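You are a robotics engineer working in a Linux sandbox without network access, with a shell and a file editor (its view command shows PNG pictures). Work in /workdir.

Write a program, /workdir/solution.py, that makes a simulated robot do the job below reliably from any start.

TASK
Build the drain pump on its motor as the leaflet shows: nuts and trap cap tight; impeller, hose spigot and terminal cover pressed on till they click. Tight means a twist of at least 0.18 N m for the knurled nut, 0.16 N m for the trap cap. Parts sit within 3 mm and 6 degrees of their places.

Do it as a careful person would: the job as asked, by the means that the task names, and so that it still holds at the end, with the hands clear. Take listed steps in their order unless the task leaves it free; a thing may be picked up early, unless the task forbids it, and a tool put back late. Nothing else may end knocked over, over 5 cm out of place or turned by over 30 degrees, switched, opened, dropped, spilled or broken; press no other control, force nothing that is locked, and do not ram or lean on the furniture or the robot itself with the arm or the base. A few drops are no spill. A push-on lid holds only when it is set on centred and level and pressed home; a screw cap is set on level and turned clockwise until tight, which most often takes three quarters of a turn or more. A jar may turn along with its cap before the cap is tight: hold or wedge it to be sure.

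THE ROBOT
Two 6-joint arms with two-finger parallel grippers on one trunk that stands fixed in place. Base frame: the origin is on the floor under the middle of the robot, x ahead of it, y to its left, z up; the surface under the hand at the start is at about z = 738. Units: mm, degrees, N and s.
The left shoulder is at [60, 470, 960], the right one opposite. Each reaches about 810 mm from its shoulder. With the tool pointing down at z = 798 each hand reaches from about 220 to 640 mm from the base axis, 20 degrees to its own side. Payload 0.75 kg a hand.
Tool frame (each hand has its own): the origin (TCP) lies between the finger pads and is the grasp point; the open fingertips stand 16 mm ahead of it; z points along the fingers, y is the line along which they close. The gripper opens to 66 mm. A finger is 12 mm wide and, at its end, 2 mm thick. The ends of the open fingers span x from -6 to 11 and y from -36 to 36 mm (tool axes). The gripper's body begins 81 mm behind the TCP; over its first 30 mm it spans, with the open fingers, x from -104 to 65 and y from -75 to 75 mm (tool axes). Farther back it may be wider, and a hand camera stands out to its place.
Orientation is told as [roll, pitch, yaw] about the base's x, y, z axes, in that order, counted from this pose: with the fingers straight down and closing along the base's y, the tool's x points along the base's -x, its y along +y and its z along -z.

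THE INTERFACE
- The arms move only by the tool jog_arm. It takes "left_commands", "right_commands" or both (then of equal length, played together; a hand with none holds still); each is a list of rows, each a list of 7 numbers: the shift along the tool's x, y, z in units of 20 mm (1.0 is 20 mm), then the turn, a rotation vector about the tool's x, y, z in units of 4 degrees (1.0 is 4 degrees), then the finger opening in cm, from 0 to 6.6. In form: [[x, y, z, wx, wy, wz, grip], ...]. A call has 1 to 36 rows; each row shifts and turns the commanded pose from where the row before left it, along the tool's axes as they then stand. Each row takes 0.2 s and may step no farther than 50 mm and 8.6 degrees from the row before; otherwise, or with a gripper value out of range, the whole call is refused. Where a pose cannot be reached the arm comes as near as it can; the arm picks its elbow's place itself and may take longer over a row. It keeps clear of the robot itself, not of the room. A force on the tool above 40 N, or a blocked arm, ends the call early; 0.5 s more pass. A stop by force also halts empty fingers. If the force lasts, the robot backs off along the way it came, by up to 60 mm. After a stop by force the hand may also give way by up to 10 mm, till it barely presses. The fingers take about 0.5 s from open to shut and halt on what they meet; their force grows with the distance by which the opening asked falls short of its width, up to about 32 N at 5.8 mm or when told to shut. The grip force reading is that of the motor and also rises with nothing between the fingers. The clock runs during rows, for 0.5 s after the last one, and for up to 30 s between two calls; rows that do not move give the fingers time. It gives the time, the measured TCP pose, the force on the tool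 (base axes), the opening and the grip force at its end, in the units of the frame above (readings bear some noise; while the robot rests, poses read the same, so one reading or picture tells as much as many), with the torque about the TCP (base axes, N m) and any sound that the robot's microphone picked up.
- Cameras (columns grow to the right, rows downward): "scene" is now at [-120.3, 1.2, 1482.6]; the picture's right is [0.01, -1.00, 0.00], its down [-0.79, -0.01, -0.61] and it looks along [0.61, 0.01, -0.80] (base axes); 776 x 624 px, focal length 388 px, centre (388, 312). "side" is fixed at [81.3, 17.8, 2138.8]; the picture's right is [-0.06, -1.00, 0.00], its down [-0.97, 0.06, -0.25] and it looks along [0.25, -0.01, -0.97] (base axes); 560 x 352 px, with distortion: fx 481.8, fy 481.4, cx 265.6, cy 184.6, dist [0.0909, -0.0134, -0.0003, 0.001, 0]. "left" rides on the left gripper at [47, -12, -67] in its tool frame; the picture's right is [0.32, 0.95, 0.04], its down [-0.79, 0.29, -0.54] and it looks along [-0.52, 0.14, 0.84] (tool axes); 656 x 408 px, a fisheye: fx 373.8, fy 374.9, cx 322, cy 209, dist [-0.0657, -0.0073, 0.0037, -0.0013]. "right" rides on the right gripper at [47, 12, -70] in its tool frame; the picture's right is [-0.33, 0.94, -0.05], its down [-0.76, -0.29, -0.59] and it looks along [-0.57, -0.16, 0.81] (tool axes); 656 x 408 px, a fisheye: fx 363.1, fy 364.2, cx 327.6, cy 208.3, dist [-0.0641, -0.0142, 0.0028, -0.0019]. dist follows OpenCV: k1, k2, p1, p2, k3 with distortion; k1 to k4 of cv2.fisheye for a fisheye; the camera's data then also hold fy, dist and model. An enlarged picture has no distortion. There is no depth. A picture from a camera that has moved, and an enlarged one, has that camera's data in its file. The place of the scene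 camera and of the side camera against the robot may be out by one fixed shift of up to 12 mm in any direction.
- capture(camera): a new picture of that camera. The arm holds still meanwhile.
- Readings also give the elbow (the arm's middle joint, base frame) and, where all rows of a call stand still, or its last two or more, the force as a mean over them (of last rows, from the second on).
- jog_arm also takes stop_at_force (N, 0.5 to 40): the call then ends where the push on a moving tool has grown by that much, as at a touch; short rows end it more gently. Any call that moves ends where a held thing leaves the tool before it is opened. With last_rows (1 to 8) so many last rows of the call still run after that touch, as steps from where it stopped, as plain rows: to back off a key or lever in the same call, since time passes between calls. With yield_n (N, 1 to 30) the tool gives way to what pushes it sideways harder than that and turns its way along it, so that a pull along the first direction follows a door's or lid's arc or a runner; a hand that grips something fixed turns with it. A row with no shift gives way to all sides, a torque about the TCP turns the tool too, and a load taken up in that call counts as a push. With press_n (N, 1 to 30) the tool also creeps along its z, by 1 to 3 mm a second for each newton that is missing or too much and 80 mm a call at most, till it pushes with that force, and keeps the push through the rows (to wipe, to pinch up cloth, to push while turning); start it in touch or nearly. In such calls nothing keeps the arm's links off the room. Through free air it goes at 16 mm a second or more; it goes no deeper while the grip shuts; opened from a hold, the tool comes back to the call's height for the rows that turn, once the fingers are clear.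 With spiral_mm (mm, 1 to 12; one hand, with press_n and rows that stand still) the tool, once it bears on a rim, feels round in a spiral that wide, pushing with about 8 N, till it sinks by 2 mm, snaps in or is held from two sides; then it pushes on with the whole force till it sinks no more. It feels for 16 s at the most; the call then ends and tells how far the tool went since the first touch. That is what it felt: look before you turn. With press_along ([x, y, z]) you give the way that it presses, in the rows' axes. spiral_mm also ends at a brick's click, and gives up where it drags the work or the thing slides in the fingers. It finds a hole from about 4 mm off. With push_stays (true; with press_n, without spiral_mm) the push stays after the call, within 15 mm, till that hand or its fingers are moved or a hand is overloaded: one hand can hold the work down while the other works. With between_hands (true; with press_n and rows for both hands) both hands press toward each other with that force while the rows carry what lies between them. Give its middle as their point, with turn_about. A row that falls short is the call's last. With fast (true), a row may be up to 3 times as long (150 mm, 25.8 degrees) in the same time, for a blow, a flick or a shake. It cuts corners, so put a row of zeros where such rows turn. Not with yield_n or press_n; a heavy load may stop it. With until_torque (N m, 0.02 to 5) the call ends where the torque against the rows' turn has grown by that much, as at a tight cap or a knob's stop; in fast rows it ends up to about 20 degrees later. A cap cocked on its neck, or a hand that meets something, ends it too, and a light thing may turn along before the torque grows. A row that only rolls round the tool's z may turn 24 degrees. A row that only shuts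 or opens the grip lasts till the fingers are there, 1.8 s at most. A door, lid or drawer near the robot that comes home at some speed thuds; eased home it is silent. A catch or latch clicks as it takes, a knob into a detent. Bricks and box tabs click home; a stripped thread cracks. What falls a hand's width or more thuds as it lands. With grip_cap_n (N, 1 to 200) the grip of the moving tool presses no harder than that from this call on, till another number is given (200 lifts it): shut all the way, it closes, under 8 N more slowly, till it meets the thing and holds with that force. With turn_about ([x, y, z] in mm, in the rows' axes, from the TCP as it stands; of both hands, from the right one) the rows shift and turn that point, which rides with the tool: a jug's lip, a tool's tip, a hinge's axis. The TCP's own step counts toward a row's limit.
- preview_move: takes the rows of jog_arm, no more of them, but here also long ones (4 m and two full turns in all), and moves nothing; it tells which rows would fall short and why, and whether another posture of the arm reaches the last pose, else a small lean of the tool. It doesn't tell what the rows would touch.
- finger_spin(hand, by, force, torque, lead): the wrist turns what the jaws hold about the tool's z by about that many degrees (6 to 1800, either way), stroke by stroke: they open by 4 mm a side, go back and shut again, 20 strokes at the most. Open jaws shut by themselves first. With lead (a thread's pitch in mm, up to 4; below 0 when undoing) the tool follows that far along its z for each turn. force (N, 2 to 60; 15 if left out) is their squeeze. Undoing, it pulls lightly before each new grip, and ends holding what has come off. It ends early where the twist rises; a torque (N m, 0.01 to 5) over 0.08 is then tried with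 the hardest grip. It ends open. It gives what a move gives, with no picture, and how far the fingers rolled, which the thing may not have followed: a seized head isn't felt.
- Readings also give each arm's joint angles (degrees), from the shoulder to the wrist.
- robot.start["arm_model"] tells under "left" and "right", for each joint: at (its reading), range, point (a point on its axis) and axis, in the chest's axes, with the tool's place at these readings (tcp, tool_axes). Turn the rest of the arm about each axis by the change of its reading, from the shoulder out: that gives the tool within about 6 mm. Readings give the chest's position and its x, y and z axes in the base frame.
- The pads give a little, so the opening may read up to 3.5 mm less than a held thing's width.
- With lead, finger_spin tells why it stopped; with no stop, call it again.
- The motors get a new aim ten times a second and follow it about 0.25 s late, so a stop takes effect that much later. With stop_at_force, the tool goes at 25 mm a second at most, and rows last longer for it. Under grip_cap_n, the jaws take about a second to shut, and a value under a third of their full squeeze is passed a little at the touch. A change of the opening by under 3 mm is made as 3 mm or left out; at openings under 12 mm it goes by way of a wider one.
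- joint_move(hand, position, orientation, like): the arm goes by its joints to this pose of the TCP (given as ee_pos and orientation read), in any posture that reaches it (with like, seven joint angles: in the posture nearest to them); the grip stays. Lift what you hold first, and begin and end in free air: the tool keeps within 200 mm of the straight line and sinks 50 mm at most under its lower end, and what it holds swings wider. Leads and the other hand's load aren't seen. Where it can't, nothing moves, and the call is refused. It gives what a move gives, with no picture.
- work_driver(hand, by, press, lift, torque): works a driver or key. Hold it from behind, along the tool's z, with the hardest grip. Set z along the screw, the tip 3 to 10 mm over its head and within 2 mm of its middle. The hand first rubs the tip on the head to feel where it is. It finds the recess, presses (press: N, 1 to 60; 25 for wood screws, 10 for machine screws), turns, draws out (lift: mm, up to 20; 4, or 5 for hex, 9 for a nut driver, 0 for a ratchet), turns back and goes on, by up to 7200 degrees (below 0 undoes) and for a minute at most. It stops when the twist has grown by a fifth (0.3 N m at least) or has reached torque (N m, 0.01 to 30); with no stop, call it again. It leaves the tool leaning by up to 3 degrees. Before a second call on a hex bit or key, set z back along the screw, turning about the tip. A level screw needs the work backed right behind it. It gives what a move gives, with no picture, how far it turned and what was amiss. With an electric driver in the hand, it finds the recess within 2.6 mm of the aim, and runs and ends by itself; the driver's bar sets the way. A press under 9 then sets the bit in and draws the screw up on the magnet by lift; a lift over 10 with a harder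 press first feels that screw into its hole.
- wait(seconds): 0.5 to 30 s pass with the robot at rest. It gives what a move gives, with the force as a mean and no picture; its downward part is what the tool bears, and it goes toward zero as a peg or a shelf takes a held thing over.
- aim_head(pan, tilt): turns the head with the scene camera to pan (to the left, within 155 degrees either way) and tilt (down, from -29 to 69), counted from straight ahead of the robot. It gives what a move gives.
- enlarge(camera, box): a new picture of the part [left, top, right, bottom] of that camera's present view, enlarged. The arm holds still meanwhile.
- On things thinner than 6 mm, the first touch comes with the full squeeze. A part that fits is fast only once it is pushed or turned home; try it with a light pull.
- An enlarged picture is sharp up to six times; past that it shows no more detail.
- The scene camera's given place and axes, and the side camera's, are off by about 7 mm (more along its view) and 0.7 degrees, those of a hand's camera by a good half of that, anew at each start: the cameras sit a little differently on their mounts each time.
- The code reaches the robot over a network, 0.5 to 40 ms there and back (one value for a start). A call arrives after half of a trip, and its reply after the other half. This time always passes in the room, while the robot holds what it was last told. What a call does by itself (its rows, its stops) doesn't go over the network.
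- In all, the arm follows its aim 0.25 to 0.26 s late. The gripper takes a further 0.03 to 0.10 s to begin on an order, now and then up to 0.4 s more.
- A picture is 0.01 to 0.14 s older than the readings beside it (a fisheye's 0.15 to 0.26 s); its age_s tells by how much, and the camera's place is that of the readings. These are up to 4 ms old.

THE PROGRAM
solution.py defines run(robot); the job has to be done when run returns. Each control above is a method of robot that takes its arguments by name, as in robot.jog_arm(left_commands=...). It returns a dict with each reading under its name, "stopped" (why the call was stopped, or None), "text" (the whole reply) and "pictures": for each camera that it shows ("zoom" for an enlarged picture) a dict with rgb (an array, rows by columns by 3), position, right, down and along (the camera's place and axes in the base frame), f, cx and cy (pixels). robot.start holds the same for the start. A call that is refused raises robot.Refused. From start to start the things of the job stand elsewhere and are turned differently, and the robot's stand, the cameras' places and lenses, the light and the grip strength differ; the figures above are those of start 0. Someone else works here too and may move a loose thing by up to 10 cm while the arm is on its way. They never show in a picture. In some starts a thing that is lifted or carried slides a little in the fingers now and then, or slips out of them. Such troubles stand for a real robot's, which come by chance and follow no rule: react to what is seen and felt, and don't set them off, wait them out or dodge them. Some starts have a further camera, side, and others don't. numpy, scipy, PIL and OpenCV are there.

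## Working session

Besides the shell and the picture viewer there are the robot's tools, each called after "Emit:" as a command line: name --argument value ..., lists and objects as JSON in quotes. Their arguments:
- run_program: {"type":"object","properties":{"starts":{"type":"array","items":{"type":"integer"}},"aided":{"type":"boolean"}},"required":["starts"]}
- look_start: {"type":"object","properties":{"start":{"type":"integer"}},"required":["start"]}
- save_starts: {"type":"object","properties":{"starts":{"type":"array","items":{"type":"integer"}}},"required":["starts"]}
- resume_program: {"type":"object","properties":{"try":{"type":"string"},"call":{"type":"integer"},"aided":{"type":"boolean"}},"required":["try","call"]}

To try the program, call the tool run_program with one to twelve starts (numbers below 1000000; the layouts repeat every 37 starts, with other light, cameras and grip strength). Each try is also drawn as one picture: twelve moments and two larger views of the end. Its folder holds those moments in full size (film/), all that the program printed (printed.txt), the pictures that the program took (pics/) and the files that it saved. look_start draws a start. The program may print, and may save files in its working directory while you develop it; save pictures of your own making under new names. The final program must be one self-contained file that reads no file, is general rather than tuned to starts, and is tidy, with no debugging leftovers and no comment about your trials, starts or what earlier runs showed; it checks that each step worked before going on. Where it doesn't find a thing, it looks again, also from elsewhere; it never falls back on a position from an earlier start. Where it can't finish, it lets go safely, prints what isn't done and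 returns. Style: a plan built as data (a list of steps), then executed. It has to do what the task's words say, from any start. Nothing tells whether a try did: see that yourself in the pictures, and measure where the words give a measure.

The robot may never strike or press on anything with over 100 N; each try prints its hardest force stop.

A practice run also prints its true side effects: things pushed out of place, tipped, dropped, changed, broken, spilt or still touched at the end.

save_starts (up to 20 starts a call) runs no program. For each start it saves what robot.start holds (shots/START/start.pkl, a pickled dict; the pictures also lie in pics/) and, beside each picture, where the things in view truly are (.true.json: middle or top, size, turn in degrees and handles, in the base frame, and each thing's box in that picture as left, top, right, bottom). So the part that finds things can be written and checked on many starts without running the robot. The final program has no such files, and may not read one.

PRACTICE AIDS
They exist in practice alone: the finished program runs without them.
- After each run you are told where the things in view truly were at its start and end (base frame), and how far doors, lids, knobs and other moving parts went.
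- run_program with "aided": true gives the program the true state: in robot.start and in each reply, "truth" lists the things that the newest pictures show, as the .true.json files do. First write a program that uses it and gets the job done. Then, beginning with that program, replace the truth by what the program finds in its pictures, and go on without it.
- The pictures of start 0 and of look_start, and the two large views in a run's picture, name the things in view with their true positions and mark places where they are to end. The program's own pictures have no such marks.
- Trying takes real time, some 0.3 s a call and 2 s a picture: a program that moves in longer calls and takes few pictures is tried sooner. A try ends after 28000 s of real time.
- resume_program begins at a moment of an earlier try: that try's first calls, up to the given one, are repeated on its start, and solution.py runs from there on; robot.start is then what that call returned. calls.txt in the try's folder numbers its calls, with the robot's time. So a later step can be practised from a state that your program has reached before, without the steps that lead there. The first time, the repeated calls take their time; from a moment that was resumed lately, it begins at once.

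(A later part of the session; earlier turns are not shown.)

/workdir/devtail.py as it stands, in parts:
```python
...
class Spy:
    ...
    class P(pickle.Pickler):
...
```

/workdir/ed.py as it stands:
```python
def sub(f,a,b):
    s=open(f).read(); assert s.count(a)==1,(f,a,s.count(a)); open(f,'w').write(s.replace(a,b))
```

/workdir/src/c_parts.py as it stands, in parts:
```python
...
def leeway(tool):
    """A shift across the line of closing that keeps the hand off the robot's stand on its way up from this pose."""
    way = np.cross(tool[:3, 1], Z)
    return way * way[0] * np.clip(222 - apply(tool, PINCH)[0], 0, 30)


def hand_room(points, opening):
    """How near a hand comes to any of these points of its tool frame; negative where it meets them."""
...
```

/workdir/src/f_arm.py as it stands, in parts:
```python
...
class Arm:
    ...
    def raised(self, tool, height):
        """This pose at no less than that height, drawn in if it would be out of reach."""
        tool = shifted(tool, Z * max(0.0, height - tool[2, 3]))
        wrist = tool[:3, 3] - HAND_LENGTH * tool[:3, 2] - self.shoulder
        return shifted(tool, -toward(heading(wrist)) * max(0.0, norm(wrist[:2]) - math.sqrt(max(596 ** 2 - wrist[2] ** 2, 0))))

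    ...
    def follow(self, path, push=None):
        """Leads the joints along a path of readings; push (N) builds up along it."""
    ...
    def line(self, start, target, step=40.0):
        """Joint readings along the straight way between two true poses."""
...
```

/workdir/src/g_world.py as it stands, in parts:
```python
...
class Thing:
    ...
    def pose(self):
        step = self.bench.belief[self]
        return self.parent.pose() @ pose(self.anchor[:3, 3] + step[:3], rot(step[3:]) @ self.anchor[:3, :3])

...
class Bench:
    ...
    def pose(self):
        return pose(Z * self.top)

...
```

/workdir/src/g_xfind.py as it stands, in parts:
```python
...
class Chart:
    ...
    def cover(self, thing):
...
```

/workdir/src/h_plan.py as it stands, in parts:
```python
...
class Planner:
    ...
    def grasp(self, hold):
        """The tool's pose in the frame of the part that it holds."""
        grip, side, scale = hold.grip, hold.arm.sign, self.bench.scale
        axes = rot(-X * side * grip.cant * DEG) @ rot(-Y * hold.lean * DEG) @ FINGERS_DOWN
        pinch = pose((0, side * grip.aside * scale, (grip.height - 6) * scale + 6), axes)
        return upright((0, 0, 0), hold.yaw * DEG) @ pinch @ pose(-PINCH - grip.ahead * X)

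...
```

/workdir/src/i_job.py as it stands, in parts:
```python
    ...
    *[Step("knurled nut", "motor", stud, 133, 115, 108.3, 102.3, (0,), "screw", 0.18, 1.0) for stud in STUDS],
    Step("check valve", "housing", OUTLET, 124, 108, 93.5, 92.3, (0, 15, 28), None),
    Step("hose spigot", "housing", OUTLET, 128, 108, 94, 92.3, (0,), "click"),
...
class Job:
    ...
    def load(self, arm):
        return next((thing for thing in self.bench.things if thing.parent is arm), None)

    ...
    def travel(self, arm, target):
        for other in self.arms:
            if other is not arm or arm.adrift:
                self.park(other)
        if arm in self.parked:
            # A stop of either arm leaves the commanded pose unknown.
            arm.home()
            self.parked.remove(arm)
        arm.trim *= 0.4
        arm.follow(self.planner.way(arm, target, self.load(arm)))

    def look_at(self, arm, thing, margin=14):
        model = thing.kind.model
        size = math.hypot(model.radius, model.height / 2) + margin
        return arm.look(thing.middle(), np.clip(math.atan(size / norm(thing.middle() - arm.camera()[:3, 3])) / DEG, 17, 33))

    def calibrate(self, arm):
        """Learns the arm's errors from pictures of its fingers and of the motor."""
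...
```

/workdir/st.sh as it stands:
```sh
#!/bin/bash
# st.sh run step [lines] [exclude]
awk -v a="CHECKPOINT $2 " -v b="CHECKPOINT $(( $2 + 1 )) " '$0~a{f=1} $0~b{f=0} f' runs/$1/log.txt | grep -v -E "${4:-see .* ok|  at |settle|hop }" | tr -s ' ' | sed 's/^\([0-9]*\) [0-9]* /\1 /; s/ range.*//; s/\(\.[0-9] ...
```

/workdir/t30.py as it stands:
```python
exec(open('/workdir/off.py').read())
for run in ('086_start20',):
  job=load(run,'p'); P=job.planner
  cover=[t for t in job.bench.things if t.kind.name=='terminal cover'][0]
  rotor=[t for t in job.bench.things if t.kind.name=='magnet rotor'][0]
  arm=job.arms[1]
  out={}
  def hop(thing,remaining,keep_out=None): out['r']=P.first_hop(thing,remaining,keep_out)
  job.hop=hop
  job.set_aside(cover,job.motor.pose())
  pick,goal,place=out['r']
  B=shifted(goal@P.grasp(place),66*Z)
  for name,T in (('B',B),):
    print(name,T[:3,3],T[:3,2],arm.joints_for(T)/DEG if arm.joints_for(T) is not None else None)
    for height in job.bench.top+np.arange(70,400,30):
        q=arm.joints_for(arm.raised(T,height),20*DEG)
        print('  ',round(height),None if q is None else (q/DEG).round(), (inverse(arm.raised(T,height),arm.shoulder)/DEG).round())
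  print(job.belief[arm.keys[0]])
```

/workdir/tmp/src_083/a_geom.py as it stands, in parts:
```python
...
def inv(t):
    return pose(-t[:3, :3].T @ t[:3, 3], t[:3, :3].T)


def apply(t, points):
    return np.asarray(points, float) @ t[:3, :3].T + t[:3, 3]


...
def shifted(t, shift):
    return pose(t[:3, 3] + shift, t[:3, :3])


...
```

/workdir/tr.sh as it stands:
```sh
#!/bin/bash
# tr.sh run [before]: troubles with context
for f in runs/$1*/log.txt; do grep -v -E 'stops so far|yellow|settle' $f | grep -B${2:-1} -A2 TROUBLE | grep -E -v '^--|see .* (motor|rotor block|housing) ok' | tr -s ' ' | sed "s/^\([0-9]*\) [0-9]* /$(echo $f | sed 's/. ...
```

```bash
cd /workdir && cat >> t30.py <<'E'
  A=shifted(cover.pose()@P.grasp(pick),25*Z+leeway(cover.pose()@P.grasp(pick)))
  obstacles=job.bench.obstacles(cover)
  for height in job.bench.top+np.arange(70,330,30):
    up,over=arm.raised(A,height),arm.raised(B,height)
    a,b=arm.line(up,up)[0],arm.line(over,over)[0]
    rooms=[hand_room(apply(inv(arm.pose(a+(b-a)*s)),obstacles),arm.WIDE) for s in np.linspace(0,1,9)]
    print(round(height),np.round(rooms))
E
python t30.py | tail -9; grep -n "STAND" src/*.py | cut -c1-220; sed -n 108,118p src/c_parts.py; grep -n "def obstacles" -A6 src/g_world.py
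```

```text
815 [30. 47. 47. 26. 27. 10.  1. 11. 33.]
845 [30. 63. 70. 54. 33. 13. -1. 11. 33.]
875 [45. 72. 89. 58. 32. 11.  3. 12. 33.]
905 [68. 91. 88. 58. 32. 10.  4. 11. 33.]
935 [ 84. 114.  89.  58.  32.  10.   8.  20.  34.]
965 [ 95. 121.  89.  58.  32.  12.   9.  24.  44.]
995 [113. 120.  87.  56.  30.  10.   6.  25.  47.]
1025 [135. 119.  86.  57.  32.  14.   9.  28.  51.]
1055 [157. 122.  91.  66.  43.  24.  20.  35.  58.]
src/g_world.py:6:STAND = np.array([(181, y, z) for y in range(-600, 601, 10) for z in (775, 790, 805, 820, 835)]
src/g_world.py:90:        return np.vstack([STAND, self.clutter, *margin] + [thing.cloud() for thing in things])
src/h_plan.py:40:            spare = hand_room(apply(inv(forward(q, arm.shoulder) @ inv(arm.pose(q)) @ tool), STAND), Arm.WIDE)
src/i_job.py:300:        if q is None or hand_room(apply(inv(forward(q, arm.shoulder)), STAND + 15 * Z), arm.WIDE) < 7:
def hand_room(points, opening):
    """How near a hand comes to any of these points of its tool frame; negative where it meets them."""
    x, y, z = points[:, 0], np.abs(points[:, 1]), points[:, 2]
    back = np.clip(16 - z, 0, 75)
    solids = [(x - 8.5 - 0.25 * back, -1.5 - 0.4 * back - x, y - opening / 2 - np.minimum(2.5 + 0.44 * back, 30), z - 16, -81 - z)]
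    solids += [(x0 - x, x - x1, y - half, z0 - z, z - z1) for x0, x1, half, z0, z1 in HAND_BOXES]
    room = 200.0
    for gaps in solids:
        gaps = np.array(gaps)
        room = (np.linalg.norm(np.maximum(gaps, 0), axis=0) + np.minimum(gaps.max(0), 0)).min(initial=room)
    return room
86:    def obstacles(self, *but):
87-        """Points on everything that a hand has to keep clear of. A block on its edge tips at a touch, so it counts as larger."""
88-        things = [thing for thing in self.things if thing not in but]
89-        margin = [thing.cloud()[::2] + 6 * way for thing in things if thing.kind.model is BLOCK and tilt(thing.pose()) > 45 for way in (X, Y, -X, -Y, 2 * Z)]
90-        return np.vstack([STAND, self.clutter, *margin] + [thing.cloud() for thing in things])
91-
92-    def sighted(self, eye, thing):
```

```bash
cd /workdir && sed -n 4,9p src/g_world.py; grep -n "def clutter" -A16 src/g_xfind.py; cat >> t30.py <<'E'
  c=job.bench.clutter; c=c[c[:,2]>900]; print(len(c)); print(np.unique((c[:,:2]/40).round()*40,axis=0))
E
python t30.py | tail -30
```

```text
# Points on the robot's own stand: its front edge, and the turret under each shoulder.
STAND = np.array([(181, y, z) for y in range(-600, 601, 10) for z in (775, 790, 805, 820, 835)]
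                 + [(60, y, z) + 88 * toward(angle * DEG) for y in (-470, 470) for z in (850, 880, 910) for angle in range(-90, 91, 9)])


199:    def clutter(self):
200-        """Points on the fronts of the large things that stand on the table and are no part of the job."""
201-        wood = cv2.morphologyEx(np.uint8(self.wood), cv2.MORPH_OPEN, np.ones((25, 25)))
202-        table = cv2.erode(self.table, np.ones((81, 81)), borderValue=0)
203-        bulk = cv2.morphologyEx(np.uint8(~self.wood & (self.colours != UNSEEN)), cv2.MORPH_CLOSE, np.ones((9, 9)))
204-        bulk = cv2.morphologyEx(bulk, cv2.MORPH_OPEN, np.ones((25, 25))) & (cv2.blur(np.float32(self.colours == BLACK), (61, 61)) < 0.35)
205-        points = [np.zeros((0, 3))]
206-        for cell in np.argwhere((bulk & table)[::12, ::12]) * 12:
207-            foot = cell + self.CORNER
208-            way, far = unit(foot - self.eye[:2]), norm(foot - self.eye[:2])
209-            ray = tuple(np.clip(cell + np.outer(np.arange(-30, 620, 10), way), 0, np.subtract(self.SIZE, 1)).astype(int).T)
210-            if foot[0] > 480 and abs(foot[1]) < 660 and not bulk[ray][:3].all():
211-                length = 10 * np.argmax(np.r_[(wood & table)[ray][3:], 1])
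212-                points.append([(*foot, z) for z in self.bench.top + np.arange(0, (self.eye[2] - self.bench.top) * length / (far + length) + 9, 18)])
213-        return np.vstack(points)
214-
215-    def ground(self):
1025 [135. 119.  86.  57.  32.  14.   9.  28.  51.]
1055 [157. 122.  91.  66.  43.  24.  20.  35.  58.]
1281
[[ 560. -640.]
 [ 560. -320.]
 [ 560. -280.]
 [ 600. -640.]
 [ 600. -600.]
 [ 600. -560.]
 [ 600. -320.]
 [ 600. -280.]
 [ 600. -240.]
 [ 600. -200.]
 [ 600. -160.]
 [ 600. -120.]
 [ 600.  -80.]
 [ 600.  -40.]
 [ 600.    0.]
 [ 600.   40.]
 [ 600.   80.]
 [ 640. -600.]
 [ 640. -560.]
 [ 640.  -80.]
 [ 640.  -40.]
 [ 640.    0.]
 [ 640.   40.]
 [ 640.   80.]
 [ 680. -560.]
 [ 760. -280.]
 [ 800.  440.]]
```

```bash
cd /workdir && ./st.sh 086_start20 8 400 | grep -E "take|lowered|TROUBLE|TRUTH|seated|hop" | awk '{k=$2} k!="lowered"||n++%9==0' | head -40; grep -n "check valve\|VALVE\|HAND_BOXES\|HOUSING" src/c_parts.py | cut -c1-420; sed -n 92,100p src/c_parts.py
```

```text
935 take check valve left 0 255 (16, 18, 3.0, 0, 0, 0)
948 taken 0 1.0
956 take check valve right 28 30 (22, 18, 3.0, 0, 0, 0)
975 lowered [-1.1 -0.5 6.9] 5.45
1001 lowered [-0.3 0.3 7.3] 5.81
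1025 lowered [-0.4 -0.3 7.6] 6.1
1048 TROUBLE the check valve does not go in
1071 take check valve right 28 0 (22, 18, 3.0, 0, 0, 0)
1089 lowered [-1.2 0. 6.6] 5.16
1115 lowered [-0.9 0.2 7.3] 5.84
1143 lowered [ 0.5 -0.5 7.1 ] 5.6
1166 TROUBLE the check valve does not go in
1189 take check valve right 28 60 (22, 18, 3.0, 0, 0, 0)
1208 lowered [-0.9 -0. 5.9] 4.52
1216 seated True [-0.0 0.1 0.1] 0.17
1220 seated True [-0.0 0.1 0.1] 0.13
1220 TRUTH check valve [-1.5 0.4 -0.8] tilt 0 yaw -47.0 motor [351.0, -93.0] -105.0
33:HOUSING = Model(
48:VALVE = turned_part((0, 0), (8, 0), (8.95, 1), (8.95, 20), (8.95, 22.5), (6, 26), (0, 26))
69:    Kind("housing", HOUSING, [PALE], [UP], 360, Grip(75.3, 48), Grip(75.3, 48), 30),
75:    Kind("check valve", VALVE, [RED, (BLACK, Z, 20)], [UP, SIDE, OVER], 0, Grip(22, 18), Grip(16, 18), 12),
91:HAND_BOXES = [(-30, 24, 77, -110, -79), (20, 64, 26, -92, -67), (-118, 24, 29, -150, -98), (-42, 42, 42, -240, -150)]
92:HAND_CORNERS = np.array([(x, y, z1) for x0, x1, half, _, z1 in HAND_BOXES for x in (x0, x1) for y in (-half, half)])
113:    solids += [(x0 - x, x - x1, y - half, z0 - z, z - z1) for x0, x1, half, z0, z1 in HAND_BOXES]
HAND_CORNERS = np.array([(x, y, z1) for x0, x1, half, _, z1 in HAND_BOXES for x in (x0, x1) for y in (-half, half)])
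PINCH = 10.0 * Z


def finger_edges(width):
    """The edges of both fingers that stand out in a hand camera's picture, in the tool's frame."""
    edges = [((-1.27, -0.07, 16), (-15.71, 3.96, -24)), ((8.61, 3.52, 14), (14.25, 15.76, -14)), ((8.21, -0.07, 16), (-1.27, -0.07, 16))]
    return Model(lines=[[(x, side * (width / 2 + y), z) for x, y, z in edge] for edge in edges for side in (-1, 1)])
```

```bash
cd /workdir && for r in runs/0[678]*; do [ -f $r/log.txt ] && awk -v r=$r '/CHECKPOINT 8 /{f=1} /CHECKPOINT 9 /{f=0} f&&/ take check valve/{t=$6" "$7" "$8} f&&/lowered/{l=$0; n++} f&&/TRUTH/{sub(/.*lowered/,"",l); if (t!~/ 0 /) print r, t, n, l; n=0}' $r/log.txt; done | tr -s ' ' | cut -c6-110
```

```text
060_start14 right 15 90 1 [-0.01 0.52 1.61] 0.41
060_start17 right 15 90 1 [ 0.23 -0.01 0.93] -0.3
068_start45 right 15 180 1 [-0.34 -0.39 0.85] -0.3
068_start54 right 15 90 1 [0.21 0.1 1.23] 0.01
071_start15 right 28 120 3 [ 0.62 -0.6 4.33] 3.12
071_start39 left 15 315 1 [-0.5 -0.07 2.04] 0.67
071_start50 right 15 120 1 [-0.26 -0.04 1.35] 0.09
073_start76 left 15 315 1 [0.99 0.1 1.85] 0.51
075_start82 right 15 180 1 [-0.05 -0.14 0.96] -0.17
075_start86 left 15 210 1 [ 0.25 -0.89 1.37] 0.27
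075_start87 right 15 120 1 [0.16 0.71 0.71] -0.53
080_start88 right 15 90 1 [-0.24 -0.64 1.43] 0.24
080_start89 right 28 75 3 [-0.14 0.8 2.74] 1.53
080_start91 right 15 90 3 [ 0.84 0.82 -0.56] -1.77
080_start92 right 15 105 1 [ 0.17 -0.3 1.55] 0.44
086_start20 right 28 60 57 [-0.37 -0.09 5.96] 4.52
086_start57 right 28 0 3 [0.07 0.52 3.82] 2.46
086_start60 left 15 15 3 [-0.5 0.54 3.06] 1.87
086_start94 right 28 0 1 [-0.1 0.18 1.35] 0.09
```

```bash
cd /workdir && python - <<'E'
from ed import sub
sub('src/i_job.py','''        arm.trim *= 0.4
        arm.follow(self.planner.way(arm, target, self.load(arm)))
''','''        arm.trim *= 0.4
        try:
            way = self.planner.way(arm, target, self.load(arm))
        except Trouble:
            # Tall things may bar the direct way.
            arm.follow(self.planner.way(arm, arm.parking, self.load(arm)))
            way = self.planner.way(arm, target, self.load(arm))
        arm.follow(way)
''')
sub('src/i_job.py','OUTLET, 124, 108, 93.5, 92.3','OUTLET, 124, 108, 95.5, 92.3')
E
python build.py all devtail.py "run=guarded(spied(run))"; cat build.py
```

```text
import ok 2284 lines
import sys,glob,os,re
names=sys.argv[1]
code=''.join(open(f).read() for f in sorted(glob.glob('/workdir/src/*.py')) if names in('all','final') or os.path.basename(f)[0] in names)
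if names=='final': code=''.join(l for l in code.splitlines(True) if not l.rstrip().endswith('# dev'))
for f in sys.argv[2:]: code+='\n\n'+(open(f).read() if f.endswith('.py') else f+'\n')
open('/workdir/solution.py','w').write(code); compile(code,'solution.py','exec')
import ast,builtins
tree=ast.parse(code); bound=set(dir(builtins))
for n in ast.walk(tree):
    if isinstance(n,ast.Name) and not isinstance(n.ctx,ast.Load): bound.add(n.id)
    elif isinstance(n,(ast.FunctionDef,ast.ClassDef,ast.ExceptHandler)): bound.add(n.name)
    elif isinstance(n,ast.arg): bound.add(n.arg)
    elif isinstance(n,ast.alias): bound.add(n.asname or n.name)
bad={n.id for n in ast.walk(tree) if isinstance(n,ast.Name)}-bound
if bad: print('UNDEFINED',bad)
exec(compile(code,'solution.py','exec'),{'__name__':'solution'}); print('import ok',len(code.splitlines()),'lines')
```

Emit:
run_program --starts '[131,58,61,62,63,96,97]'

```text
start 131: the program ran to its end; ended at 1784 s after 1265 calls; force stops 0; side effects: none; picture: runs/087_start131/film.png
truly, at the start (base frame, mm): pump motor middle [376.0, -52.0, 807.0], turned -100.0 degrees; magnet rotor middle [189.0, -78.0, 780.0], turned 95.0 degrees; shaft seal middle [458.0, -268.0, 755.0]; gasket ring middle [411.0, 376.0, 751.0]; pump housing middle [453.0, 159.0, 787.0], turned 68.0 degrees; check valve middle [335.0, 209.0, 761.0], turned -74.0 degrees; coin strainer middle [272.0, -231.0, 768.0], turned 121.0 degrees; impeller middle [410.0, -237.0, 758.0], turned 30.0 degrees; knurled nut middle [316.0, 421.0, 755.0], turned 28.0 degrees; knurled nut middle [464.0, -351.0, 755.0], turned 108.0 degrees; knurled nut middle [332.0, -215.0, 755.0], turned -70.0 degrees; hose spigot middle [255.0, -460.0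, 764.0], turned -30.0 degrees; trap cap middle [362.0, -434.0, 762.0], turned 32.0 degrees; terminal cover middle [195.0, -359.0, 757.0], turned 91.0 degrees; rotor block middle [263.0, 140.0, 778.0], turned -115.0 degrees; rubber mount middle [633.0, -579.0, 761.0], turned -72.0 degrees
truly, at the end (base frame, mm): pump motor middle [355.0, -100.0, 807.0], turned -110.0 degrees; magnet rotor middle [367.0, -105.0, 797.0], turned 9.0 degrees; shaft seal middle [368.0, -107.0, 807.0]; gasket ring middle [369.0, -106.0, 807.0]; pump housing middle [379.0, -115.0, 843.0], turned -110.0 degrees; check valve middle [377.0, -169.0, 856.0], turned 11.0 degrees; coin strainer middle [369.0, -105.0, 874.0], turned 115.0 degrees; impeller middle [367.0, -105.0, 831.0], turned 20.0 degrees; knurled nut middle [352.0, -44.0, 862.0], turned -36.0 degrees; knurled nut middle [426.0, -127.0, 861.0], turned 79.0 degrees; knurled nut middle [316.0, -140.0, 862.0], turned 65.0 degrees; hose spigot middle [377.0, -169.0, 870.0], turned 5.0 degrees; trap cap middle [369.0, -105.0, 885.0], turned 124.0 degrees; terminal cover middle [297.0, -79.0, 805.0], turned 70.0 degrees
Trouble: the right arm was stopped in row 2 (right hand): the held thing left the tool; the commanded pose is now the measured one.
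Trouble: the housing is not where it was.
Tightened: knurled nut 0.31 N m, knurled nut 0.26 N m, knurled nut 0.26 N m, trap cap 0.27 N m
The pump is built.

start 58: the program ran to its end; ended at 1384 s after 815 calls; force stops 0; side effects: none; picture: runs/087_start58/film.png
truly, at the start (base frame, mm): pump motor middle [469.0, -118.0, 790.0], turned 178.0 degrees; magnet rotor middle [462.0, 161.0, 764.0], turned -154.0 degrees; shaft seal middle [345.0, -294.0, 738.0]; gasket ring middle [407.0, 392.0, 734.0]; pump housing middle [586.0, 137.0, 770.0], turned -121.0 degrees; check valve middle [517.0, -414.0, 744.0], turned 135.0 degrees; coin strainer middle [528.0, -308.0, 751.0], turned -153.0 degrees; impeller middle [384.0, -458.0, 742.0], turned 135.0 degrees; knurled nut middle [351.0, 204.0, 739.0], turned 18.0 degrees; knurled nut middle [424.0, 262.0, 739.0], turned 161.0 degrees; knurled nut middle [419.0, -258.0, 739.0], turned 160.0 degrees; hose spigot middle [614.0, -107.0, 748.0], turned -127.0 degrees; trap cap middle [439.0, -329.0, 746.0], turned -172.0 degrees; terminal cover middle [303.0, -379.0, 741.0], turned 136.0 degrees; rotor block middle [371.0, 114.0, 741.0], turned -64.0 degrees
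truly, at the end (base frame, mm): pump motor middle [433.0, -153.0, 790.0], turned 167.0 degrees; magnet rotor middle [431.0, -165.0, 780.0], turned 124.0 degrees; shaft seal middle [429.0, -166.0, 790.0]; gasket ring middle [432.0, -164.0, 790.0]; pump housing middle [784.0, 137.0, 774.0], turned -61.0 degrees; check valve middle [517.0, -414.0, 744.0], turned 135.0 degrees; coin strainer middle [528.0, -308.0, 751.0], turned -153.0 degrees; impeller middle [431.0, -165.0, 814.0], turned -148.0 degrees; knurled nut middle [351.0, 204.0, 739.0], turned 18.0 degrees; knurled nut middle [424.0, 262.0, 739.0], turned 161.0 degrees; knurled nut middle [476.0, -494.0, 739.0], turned 175.0 degrees; hose spigot middle [614.0, -107.0, 748.0], turned -127.0 degrees; trap cap middle [439.0, -329.0, 746.0], turned -172.0 degrees; terminal cover middle [303.0, -379.0, 741.0], turned 136.0 degrees
Trouble: the left arm was stopped in row 5 (left hand): the held thing left the tool; the commanded pose is now the measured one.
Trouble: no housing in sight.
Trouble: no housing in sight.
Trouble: no housing in sight.
Trouble: no housing in sight.
Trouble: no housing in sight.
Trouble: no housing in sight.
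Giving up: too many attempts have failed.
Tightened: nothing
Not fitted: housing, knurled nut, knurled nut, knurled nut, check valve, hose spigot, coin strainer, trap cap, terminal cover

start 61: the program ran to its end; ended at 1331 s after 995 calls; force stops 0; side effects: none; picture: runs/087_start61/film.png
truly, at the start (base frame, mm): pump motor middle [391.0, -98.0, 792.0], turned -67.0 degrees; magnet rotor middle [380.0, 143.0, 768.0], turned -71.0 degrees; shaft seal middle [491.0, -369.0, 744.0]; gasket ring middle [626.0, 241.0, 741.0]; pump housing middle [514.0, 95.0, 773.0], turned 166.0 degrees; check valve middle [341.0, -263.0, 750.0], turned 114.0 degrees; coin strainer middle [645.0, -164.0, 756.0], turned -173.0 degrees; impeller middle [592.0, -150.0, 748.0], turned 146.0 degrees; knurled nut middle [465.0, -413.0, 745.0], turned 43.0 degrees; knurled nut middle [591.0, -403.0, 745.0], turned 99.0 degrees; knurled nut middle [384.0, 306.0, 745.0], turned 115.0 degrees; hose spigot middle [552.0, -291.0, 753.0], turned -25.0 degrees; trap cap middle [280.0, 260.0, 751.0], turned -53.0 degrees; terminal cover middle [336.0, -376.0, 747.0], turned 166.0 degrees; rotor block middle [342.0, 87.0, 766.0], turned -121.0 degrees
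truly, at the end (base frame, mm): pump motor middle [373.0, -124.0, 792.0], turned -76.0 degrees; magnet rotor middle [384.0, -122.0, 783.0], turned 2.0 degrees; shaft seal middle [385.0, -122.0, 792.0]; gasket ring middle [384.0, -121.0, 793.0]; pump housing middle [398.0, -124.0, 825.0], turned -75.0 degrees; check valve middle [425.0, -165.0, 838.0], turned 38.0 degrees; coin strainer middle [385.0, -121.0, 854.0], turned 142.0 degrees; impeller middle [384.0, -122.0, 815.0], turned -32.0 degrees; knurled nut middle [364.0, -175.0, 842.0], turned 99.0 degrees; knurled nut middle [440.0, -107.0, 842.0], turned 131.0 degrees; knurled nut middle [341.0, -84.0, 842.0], turned 103.0 degrees; hose spigot middle [425.0, -165.0, 850.0], turned -60.0 degrees; trap cap middle [385.0, -121.0, 864.0], turned -126.0 degrees; terminal cover middle [317.0, -138.0, 791.0], turned 104.0 degrees
Tightened: knurled nut 0.26 N m, knurled nut 0.26 N m, knurled nut 0.28 N m, trap cap 0.24 N m
The pump is built.

start 62: the program ran to its end; ended at 1261 s after 775 calls; force stops 0; side effects: none; picture: runs/087_start62/film.png
truly, at the start (base frame, mm): pump motor middle [461.0, 81.0, 785.0], turned -97.0 degrees; magnet rotor middle [487.0, 348.0, 761.0], turned -174.0 degrees; shaft seal middle [439.0, -91.0, 738.0]; gasket ring middle [559.0, 536.0, 735.0]; pump housing middle [587.0, 335.0, 767.0], turned -102.0 degrees; check valve middle [361.0, -47.0, 743.0], turned -28.0 degrees; coin strainer middle [360.0, -126.0, 750.0], turned 101.0 degrees; impeller middle [469.0, 471.0, 741.0], turned 4.0 degrees; knurled nut middle [497.0, -201.0, 738.0], turned 172.0 degrees; knurled nut middle [440.0, 196.0, 738.0], turned 166.0 degrees; knurled nut middle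 [666.0, -192.0, 738.0], turned -124.0 degrees; hose spigot middle [556.0, -43.0, 746.0], turned -23.0 degrees; trap cap middle [581.0, -362.0, 744.0], turned -100.0 degrees; terminal cover middle [436.0, -253.0, 740.0], turned 94.0 degrees; rotor block middle [439.0, 277.0, 759.0], turned -49.0 degrees
truly, at the end (base frame, mm): pump motor middle [410.0, 135.0, 785.0], turned -88.0 degrees; magnet rotor middle [421.0, 136.0, 776.0], turned 176.0 degrees; shaft seal middle [420.0, 135.0, 786.0]; gasket ring middle [421.0, 135.0, 786.0]; pump housing middle [615.0, 179.0, 767.0], turned -120.0 degrees; check valve middle [361.0, -47.0, 743.0], turned -28.0 degrees; coin strainer middle [360.0, -126.0, 750.0], turned 101.0 degrees; impeller middle [421.0, 136.0, 807.0], turned -133.0 degrees; knurled nut middle [497.0, -201.0, 738.0], turned 172.0 degrees; knurled nut middle [401.0, 390.0, 738.0], turned -120.0 degrees; knurled nut middle [666.0, -192.0, 738.0], turned -124.0 degrees; hose spigot middle [556.0, -43.0, 746.0], turned -23.0 degrees; trap cap middle [581.0, -362.0, 744.0], turned -100.0 degrees; terminal cover middle [436.0, -253.0, 740.0], turned 94.0 degrees; rotor block middle [439.0, 277.0, 759.0], turned -49.0 degrees
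Trouble: the gasket ring is not where it was.
Trouble: the left arm was stopped in row 11 (left hand): the held thing left the tool; the commanded pose is now the measured one.
Trouble: no housing in sight.
Trouble: no housing in sight.
Trouble: no housing in sight.
Trouble: no housing in sight.
Trouble: no housing in sight.
Trouble: no housing in sight.
Giving up: too many attempts have failed.
Tightened: nothing
Not fitted: housing, knurled nut, knurled nut, knurled nut, check valve, hose spigot, coin strainer, trap cap, terminal cover

start 63: the program ran to its end; ended at 1587 s after 1141 calls; force stops 0; side effects: none; picture: runs/087_start63/film.png
truly, at the start (base frame, mm): pump motor middle [409.0, 135.0, 800.0], turned -86.0 degrees; magnet rotor middle [347.0, 314.0, 775.0], turned -79.0 degrees; shaft seal middle [499.0, 7.0, 752.0]; gasket ring middle [238.0, 444.0, 749.0]; pump housing middle [486.0, 325.0, 781.0], turned 31.0 degrees; check valve middle [253.0, -6.0, 757.0], turned 163.0 degrees; coin strainer middle [391.0, -159.0, 764.0], turned -171.0 degrees; impeller middle [423.0, 4.0, 755.0], turned 72.0 degrees; knurled nut middle [257.0, -311.0, 753.0], turned -102.0 degrees; knurled nut middle [258.0, 104.0, 753.0], turned -147.0 degrees; knurled nut middle [410.0, -102.0, 753.0], turned 49.0 degrees; hose spigot middle [402.0, 550.0, 761.0], turned 12.0 degrees; trap cap middle [330.0, -80.0, 759.0], turned 15.0 degrees; terminal cover middle [476.0, -126.0, 755.0], turned 56.0 degrees; rotor block middle [259.0, 312.0, 755.0], turned -74.0 degrees
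truly, at the end (base frame, mm): pump motor middle [408.0, 145.0, 800.0], turned -81.0 degrees; magnet rotor middle [419.0, 146.0, 791.0], turned -115.0 degrees; shaft seal middle [419.0, 145.0, 800.0]; gasket ring middle [419.0, 146.0, 800.0]; pump housing middle [432.0, 143.0, 833.0], turned -81.0 degrees; check valve middle [454.0, 100.0, 845.0], turned -67.0 degrees; coin strainer middle [419.0, 147.0, 861.0], turned 151.0 degrees; impeller middle [419.0, 146.0, 822.0], turned 53.0 degrees; knurled nut middle [380.0, 188.0, 850.0], turned -87.0 degrees; knurled nut middle [476.0, 155.0, 850.0], turned 30.0 degrees; knurled nut middle [394.0, 95.0, 850.0], turned 103.0 degrees; hose spigot middle [455.0, 100.0, 857.0], turned 3.0 degrees; trap cap middle [419.0, 147.0, 871.0], turned 8.0 degrees; terminal cover middle [352.0, 136.0, 798.0], turned 100.0 degrees; rotor block middle [259.0, 312.0, 755.0], turned -74.0 degrees
Trouble: the shaft seal is not in the hand as it was.
Tightened: knurled nut 0.27 N m, knurled nut 0.31 N m, knurled nut 0.26 N m, trap cap 0.26 N m
The pump is built.

start 96: the program ran to its end; ended at 1425 s after 1047 calls; force stops 0; side effects: none; picture: runs/087_start96/film.png
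truly, at the start (base frame, mm): pump motor middle [454.0, 29.0, 804.0], turned -87.0 degrees; magnet rotor middle [411.0, 431.0, 779.0], turned -150.0 degrees; shaft seal middle [352.0, -315.0, 755.0]; gasket ring middle [515.0, 399.0, 752.0]; pump housing middle [483.0, 216.0, 785.0], turned 161.0 degrees; check valve middle [248.0, 118.0, 761.0], turned -178.0 degrees; coin strainer middle [396.0, -139.0, 768.0], turned -58.0 degrees; impeller middle [497.0, -160.0, 759.0], turned 62.0 degrees; knurled nut middle [311.0, -149.0, 756.0], turned 161.0 degrees; knurled nut middle [331.0, 432.0, 756.0], turned -158.0 degrees; knurled nut middle [262.0, 353.0, 756.0], turned -92.0 degrees; hose spigot middle [361.0, -232.0, 764.0], turned -70.0 degrees; trap cap middle [426.0, -280.0, 762.0], turned 67.0 degrees; terminal cover middle [270.0, -54.0, 758.0], turned -165.0 degrees; rotor block middle [350.0, 232.0, 777.0], turned -99.0 degrees; leaflet middle [715.0, -98.0, 889.0], turned -89.0 degrees
truly, at the end (base frame, mm): pump motor middle [380.0, 129.0, 804.0], turned -73.0 degrees; magnet rotor middle [391.0, 132.0, 795.0], turned 139.0 degrees; shaft seal middle [393.0, 132.0, 804.0]; gasket ring middle [392.0, 132.0, 805.0]; pump housing middle [405.0, 131.0, 838.0], turned -73.0 degrees; check valve middle [433.0, 90.0, 850.0], turned -42.0 degrees; coin strainer middle [391.0, 132.0, 867.0], turned -117.0 degrees; impeller middle [391.0, 132.0, 827.0], turned -118.0 degrees; knurled nut middle [346.0, 169.0, 855.0], turned -13.0 degrees; knurled nut middle [447.0, 149.0, 855.0], turned 17.0 degrees; knurled nut middle [373.0, 77.0, 855.0], turned 175.0 degrees; hose spigot middle [434.0, 90.0, 863.0], turned -70.0 degrees; trap cap middle [391.0, 132.0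, 877.0], turned -71.0 degrees; terminal cover middle [324.0, 112.0, 803.0], turned 107.0 degrees; rotor block middle [350.0, 232.0, 777.0], turned -99.0 degrees
Trouble: the trap cap is not where it was.
Tightened: knurled nut 0.28 N m, knurled nut 0.26 N m, knurled nut 0.27 N m, trap cap 0.27 N m
The pump is built.

start 97: the program ran to its end; ended at 1414 s after 1008 calls; force stops 0; side effects: none; picture: runs/087_start97/film.png
truly, at the start (base frame, mm): pump motor middle [435.0, 79.0, 804.0], turned 29.0 degrees; magnet rotor middle [331.0, -92.0, 779.0], turned -25.0 degrees; shaft seal middle [553.0, 535.0, 754.0]; gasket ring middle [494.0, 448.0, 751.0]; pump housing middle [479.0, 305.0, 785.0], turned 90.0 degrees; check valve middle [311.0, 43.0, 760.0], turned 125.0 degrees; coin strainer middle [575.0, -62.0, 767.0], turned 162.0 degrees; impeller middle [405.0, 422.0, 758.0], turned -13.0 degrees; knurled nut middle [416.0, -210.0, 755.0], turned -54.0 degrees; knurled nut middle [427.0, -116.0, 755.0], turned 60.0 degrees; knurled nut middle [491.0, -208.0, 755.0], turned 43.0 degrees; hose spigot middle [559.0, -287.0, 763.0], turned 105.0 degrees; trap cap middle [393.0, -323.0, 761.0], turned -35.0 degrees; terminal cover middle [344.0, -167.0, 757.0], turned -130.0 degrees; rotor block middle [352.0, 321.0, 757.0], turned -72.0 degrees
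truly, at the end (base frame, mm): pump motor middle [401.0, 126.0, 804.0], turned 16.0 degrees; magnet rotor middle [398.0, 138.0, 794.0], turned -53.0 degrees; shaft seal middle [396.0, 139.0, 804.0]; gasket ring middle [397.0, 138.0, 804.0]; pump housing middle [398.0, 152.0, 838.0], turned 16.0 degrees; check valve middle [440.0, 181.0, 851.0], turned 4.0 degrees; coin strainer middle [397.0, 138.0, 868.0], turned 106.0 degrees; impeller middle [398.0, 138.0, 827.0], turned -30.0 degrees; knurled nut middle [454.0, 119.0, 856.0], turned 35.0 degrees; knurled nut middle [381.0, 195.0, 856.0], turned -1.0 degrees; knurled nut middle [360.0, 92.0, 856.0], turned 52.0 degrees; hose spigot middle [440.0, 181.0, 864.0], turned 0.0 degrees; trap cap middle [396.0, 138.0, 878.0], turned 111.0 degrees; terminal cover middle [417.0, 70.0, 802.0], turned 16.0 degrees; rotor block middle [352.0, 321.0, 757.0], turned -72.0 degrees
Tightened: knurled nut 0.26 N m, knurled nut 0.27 N m, knurled nut 0.26 N m, trap cap 0.26 N m
The pump is built.
```

```bash
cd /workdir && ./st.sh 087_start58 4 30 "  at |settle"; echo; ./st.sh 087_start62 4 34 "  at |settle"; echo; ./tr.sh 087_start131 8 24
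```

```text
328 CHECKPOINT 4 call 328
328 take housing left 50 150 (75.3, 48, 3.0, 0, 0, 0)
334 see 50 housing ok 0.6 823 [-0.7 0.5 -0.7 0. 0. 0.3]
337 width 48.6 49.4 32.2
339 ! jog_arm {'stopped': 'stopped in row 5 (left hand): the held thing left the tool; the commanded pose is now the measured one'
339 TROUBLE the left arm was stopped in row 5 (left hand): the held thing left the tool; the commanded pose is now the measured on
352 see 51 motor ok 0.6 816 [ 1.2 0.2 1.3 0. -0.2 0. ]
352 see 51 rotor block ok 0.8 122 [ 0.5 -0.7 -0.5 -2.4 -0.3 -0.7]
352 see 51 trap cap ok 0.8 110 [ 1. -0.6 -1. -0.5 -0.8 0. ]
352 see 51 terminal cover ok 0.8 86 [ 1.4 -0. 1.6 -0.3 -0.6 0. ]
352 yellow 1.0
352 see 51 coin strainer ok 0.6 95 [ 3.2 -1.3 -4.1 0.7 0.6 0. ]
352 see 51 hose spigot ok 0.6 97 [-1.8 -1.4 0. -1.4 2. 0. ]
352 see 51 knurled nut ok 0.8 60 [-0.1 -0. 0.3 -0.2 -0.9 -0. ]
352 see 51 knurled nut ok 0.8 58 [ 0.1 0.1 -0.1 -0. -0.3 -0. ]
352 see 51 knurled nut ok 0.8 51 [ 0.3 -0.4 -0.2 -0.7 -0.8 0. ]
352 see 51 check valve ok 0.7 41 [ 1.6 -1.1 -1.5 -0.5 -1.4 0. ]
361 see 52 rotor block ok 0.8 146 [ 0.2 -0.8 -0.9 -0.7 0.2 0.3]
361 see 52 knurled nut ok 0.7 75 [-1. -0.2 4.2 0.5 0.1 -0.1]
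361 see 52 knurled nut ok 0.7 67 [-1.4 -0.7 2.7 0. -1. 0. ]
367 see 53 motor ok 0.7 739 [ 0.2 0. 0.4 0. 0.1 -0. ]
371 see 54 motor ok 0.7 764 [ 0.5 -0.3 -0.5 -0.1 -0.1 -0.1]
371 see 54 coin strainer ok 0.6 137 [ 1.4 -1.7 -3. 0.1 -0.3 -0. ]
371 see 54 hose spigot ok 0.6 140 [-3.2 -1.1 1.1 0.1 1.5 0. ]
391 see 55 terminal cover ok 0.7 87 [ 1.7 -0.6 3. -1.8 -0.7 0.3]
391 yellow 0.99
391 see 55 knurled nut ok 0.8 59 [ 0.2 -0.9 -0.3 -0.1 0.3 -0.1]
391 see 55 check valve ok 0.7 44 [ 4. -0.3 -4.1 0.5 -0.6 -0. ]
395 see 56 trap cap ok 0.7 147 [ 0.3 0.5 1.6 0.2 0. -0. ]
395 see 56 coin strainer ok 0.7 142 [ 1.9 0.3 -3.5 -0.1 -0.5 -0.2]

296 CHECKPOINT 4 call 296
296 take housing left 0 45 (75.3, 48, 3.0, 0, 0, 0)
300 see 48 housing ok 0.6 1185 [-0.5 1.3 -0.8 -0.1 0.3 0.2]
303 width 42.9 45.3 32.8
305 ! jog_arm {'stopped': 'stopped in row 11 (left hand): the held thing left the tool; the commanded pose is now the measured one
305 TROUBLE the left arm was stopped in row 11 (left hand): the held thing left the tool; the commanded pose is now the measured o
318 see 49 motor ok 0.7 929 [-0.4 -0.5 0.4 -0.3 -0. 0. ]
318 see 49 rotor block ok 0.8 105 [ 1.6 -0.4 1.4 -0.2 0.5 0. ]
318 see 49 trap cap ok 0.8 100 [ 1.5 -0.7 -1.5 -0.1 -0.2 0. ]
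318 see 49 terminal cover ok 0.6 79 [ 0.1 -0. 0.3 -1. -0.1 0. ]
318 yellow 1.0
318 see 49 coin strainer ok 0.7 126 [ 1.8 -0.2 -2.6 0.8 -0.4 0. ]
318 see 49 hose spigot ok 0.8 108 [ 0.6 0.2 0.4 0.2 -1.4 0. ]
318 see 49 knurled nut ok 0.8 59 [-0.1 -0. 0.2 -0.3 -0. -0. ]
318 see 49 knurled nut ok 0.8 59 [-0.1 0. 0.3 -0.6 -0.4 0. ]
318 see 49 knurled nut ok 0.7 54 [ 0.1 0.1 -0.1 0.5 0.1 0. ]
318 see 49 check valve ok 0.7 50 [ 0.6 -0.1 -0.8 -0.5 -0.4 0. ]
323 see 50 motor ok 0.7 789 [ 0.2 -0. -0. -0.1 0. -0. ]
323 see 50 rotor block ok 0.7 152 [ 3.3 -0.3 0.7 -1.1 0.1 -0.1]
327 see 51 motor ok 0.7 806 [ 0.7 0.4 -0.2 0.1 0.1 -0.1]
327 see 51 check valve ok 0.7 43 [ 1.3 -2.1 -3. 0.2 -1. 0. ]
333 see 52 terminal cover ok 0.6 83 [ 0.1 -1.5 -0.5 -1.4 -0.4 0.4]
333 yellow 1.0
333 see 52 coin strainer ok 0.7 143 [ 0.9 -0.1 -2.4 -0.3 -0.2 -0.1]
333 see 52 check valve ok 0.6 50 [ 0.2 0.2 -0.4 0.1 -0. -0. ]
337 see 53 knurled nut ok 0.7 79 [ 0.3 -0.3 2.4 -0.3 -0.7 -0. ]
337 see 53 knurled nut ok 0.8 68 [-0.7 0.1 2.7 0.4 -1.1 -0. ]
347 see 54 knurled nut ok 0.6 77 [-0.4 -0.4 5.3 -0.4 0.1 -0. ]
351 see 55 knurled nut ok 0.7 68 [-0. -0.6 1.5 -1.4 0.1 -0. ]
377 see 56 coin strainer ok 0.7 163 [ 0.5 0. -0.9 -0.2 -0.3 -0. ]
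377 see 56 check valve ok 0.7 59 [-0.1 0.6 -0.2 0.5 -0.1 0.1]
381 shadow housing [(0.13, array([235., -25.]), 0), (0.12, array([ 236., -235.]), 0), (0.11, array([236., -10.]), 0), (0.11, array
381 TROUBLE no housing in sight
394 see 57 motor ok 0.7 930 [-0.3 -0.3 0.4 -0.2 -0. 0.2]

131: 373 take gasket ring right 0 90 (7.3, 58, 3.0, 0, 0, 0)
131: 377 see 59 gasket ring ok 0.61 353 [ 0.9 -0.5 0.3 -2.4 -1.8 0.2]
131: 379 at [ 0.54 0.4 -3.29]
131: 390 down [ 0.68 -0.27 -3.23]
131: 393 slid [-2.53 -0.21 0.4 ]
131: 394 slid [ 1.29 -1.12 2.53]
131: 395 slid [-3.03 -0.19 -0.63]
131: 396 ! jog_arm {'stopped': 'stopped in row 2 (right hand): the held thing left the tool; the commanded pose is now the measure
131: 396 TROUBLE the right arm was stopped in row 2 (right hand): the held thing left the tool; the commanded pose is now the meas
131: 446 see 66 impeller ok 0.74 372 [-0.7 0.1 -0.5 -0.1 0.1 25.1]
131: 446 see 66 gasket ring ok 0.65 386 [ 0.8 -0.1 -1.1 -2.8 0.6 0. ]
131: 446 seated True [-0.09 1.79 0.59] 2.09
131: 446 CHECKPOINT 4 call 446
131: 446 take housing left 28 0 (75.3, 48, 3.0, 0, 0, 0)
131: 452 see 67 housing NO 0.07 1062 [ 3.2 2.8 0.6 0.6 -0.9 0.7]
131: 452 see 67 housing NO 0.12 948 [ 19.7 -10.4 0.1 0. -0.7 -21.3]
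131: 452 see 67 housing NO 0.11 940 [ 19.1 -9.4 -0.9 0.8 0.5 -15.3]
131: 452 TROUBLE the housing is not where it was
```

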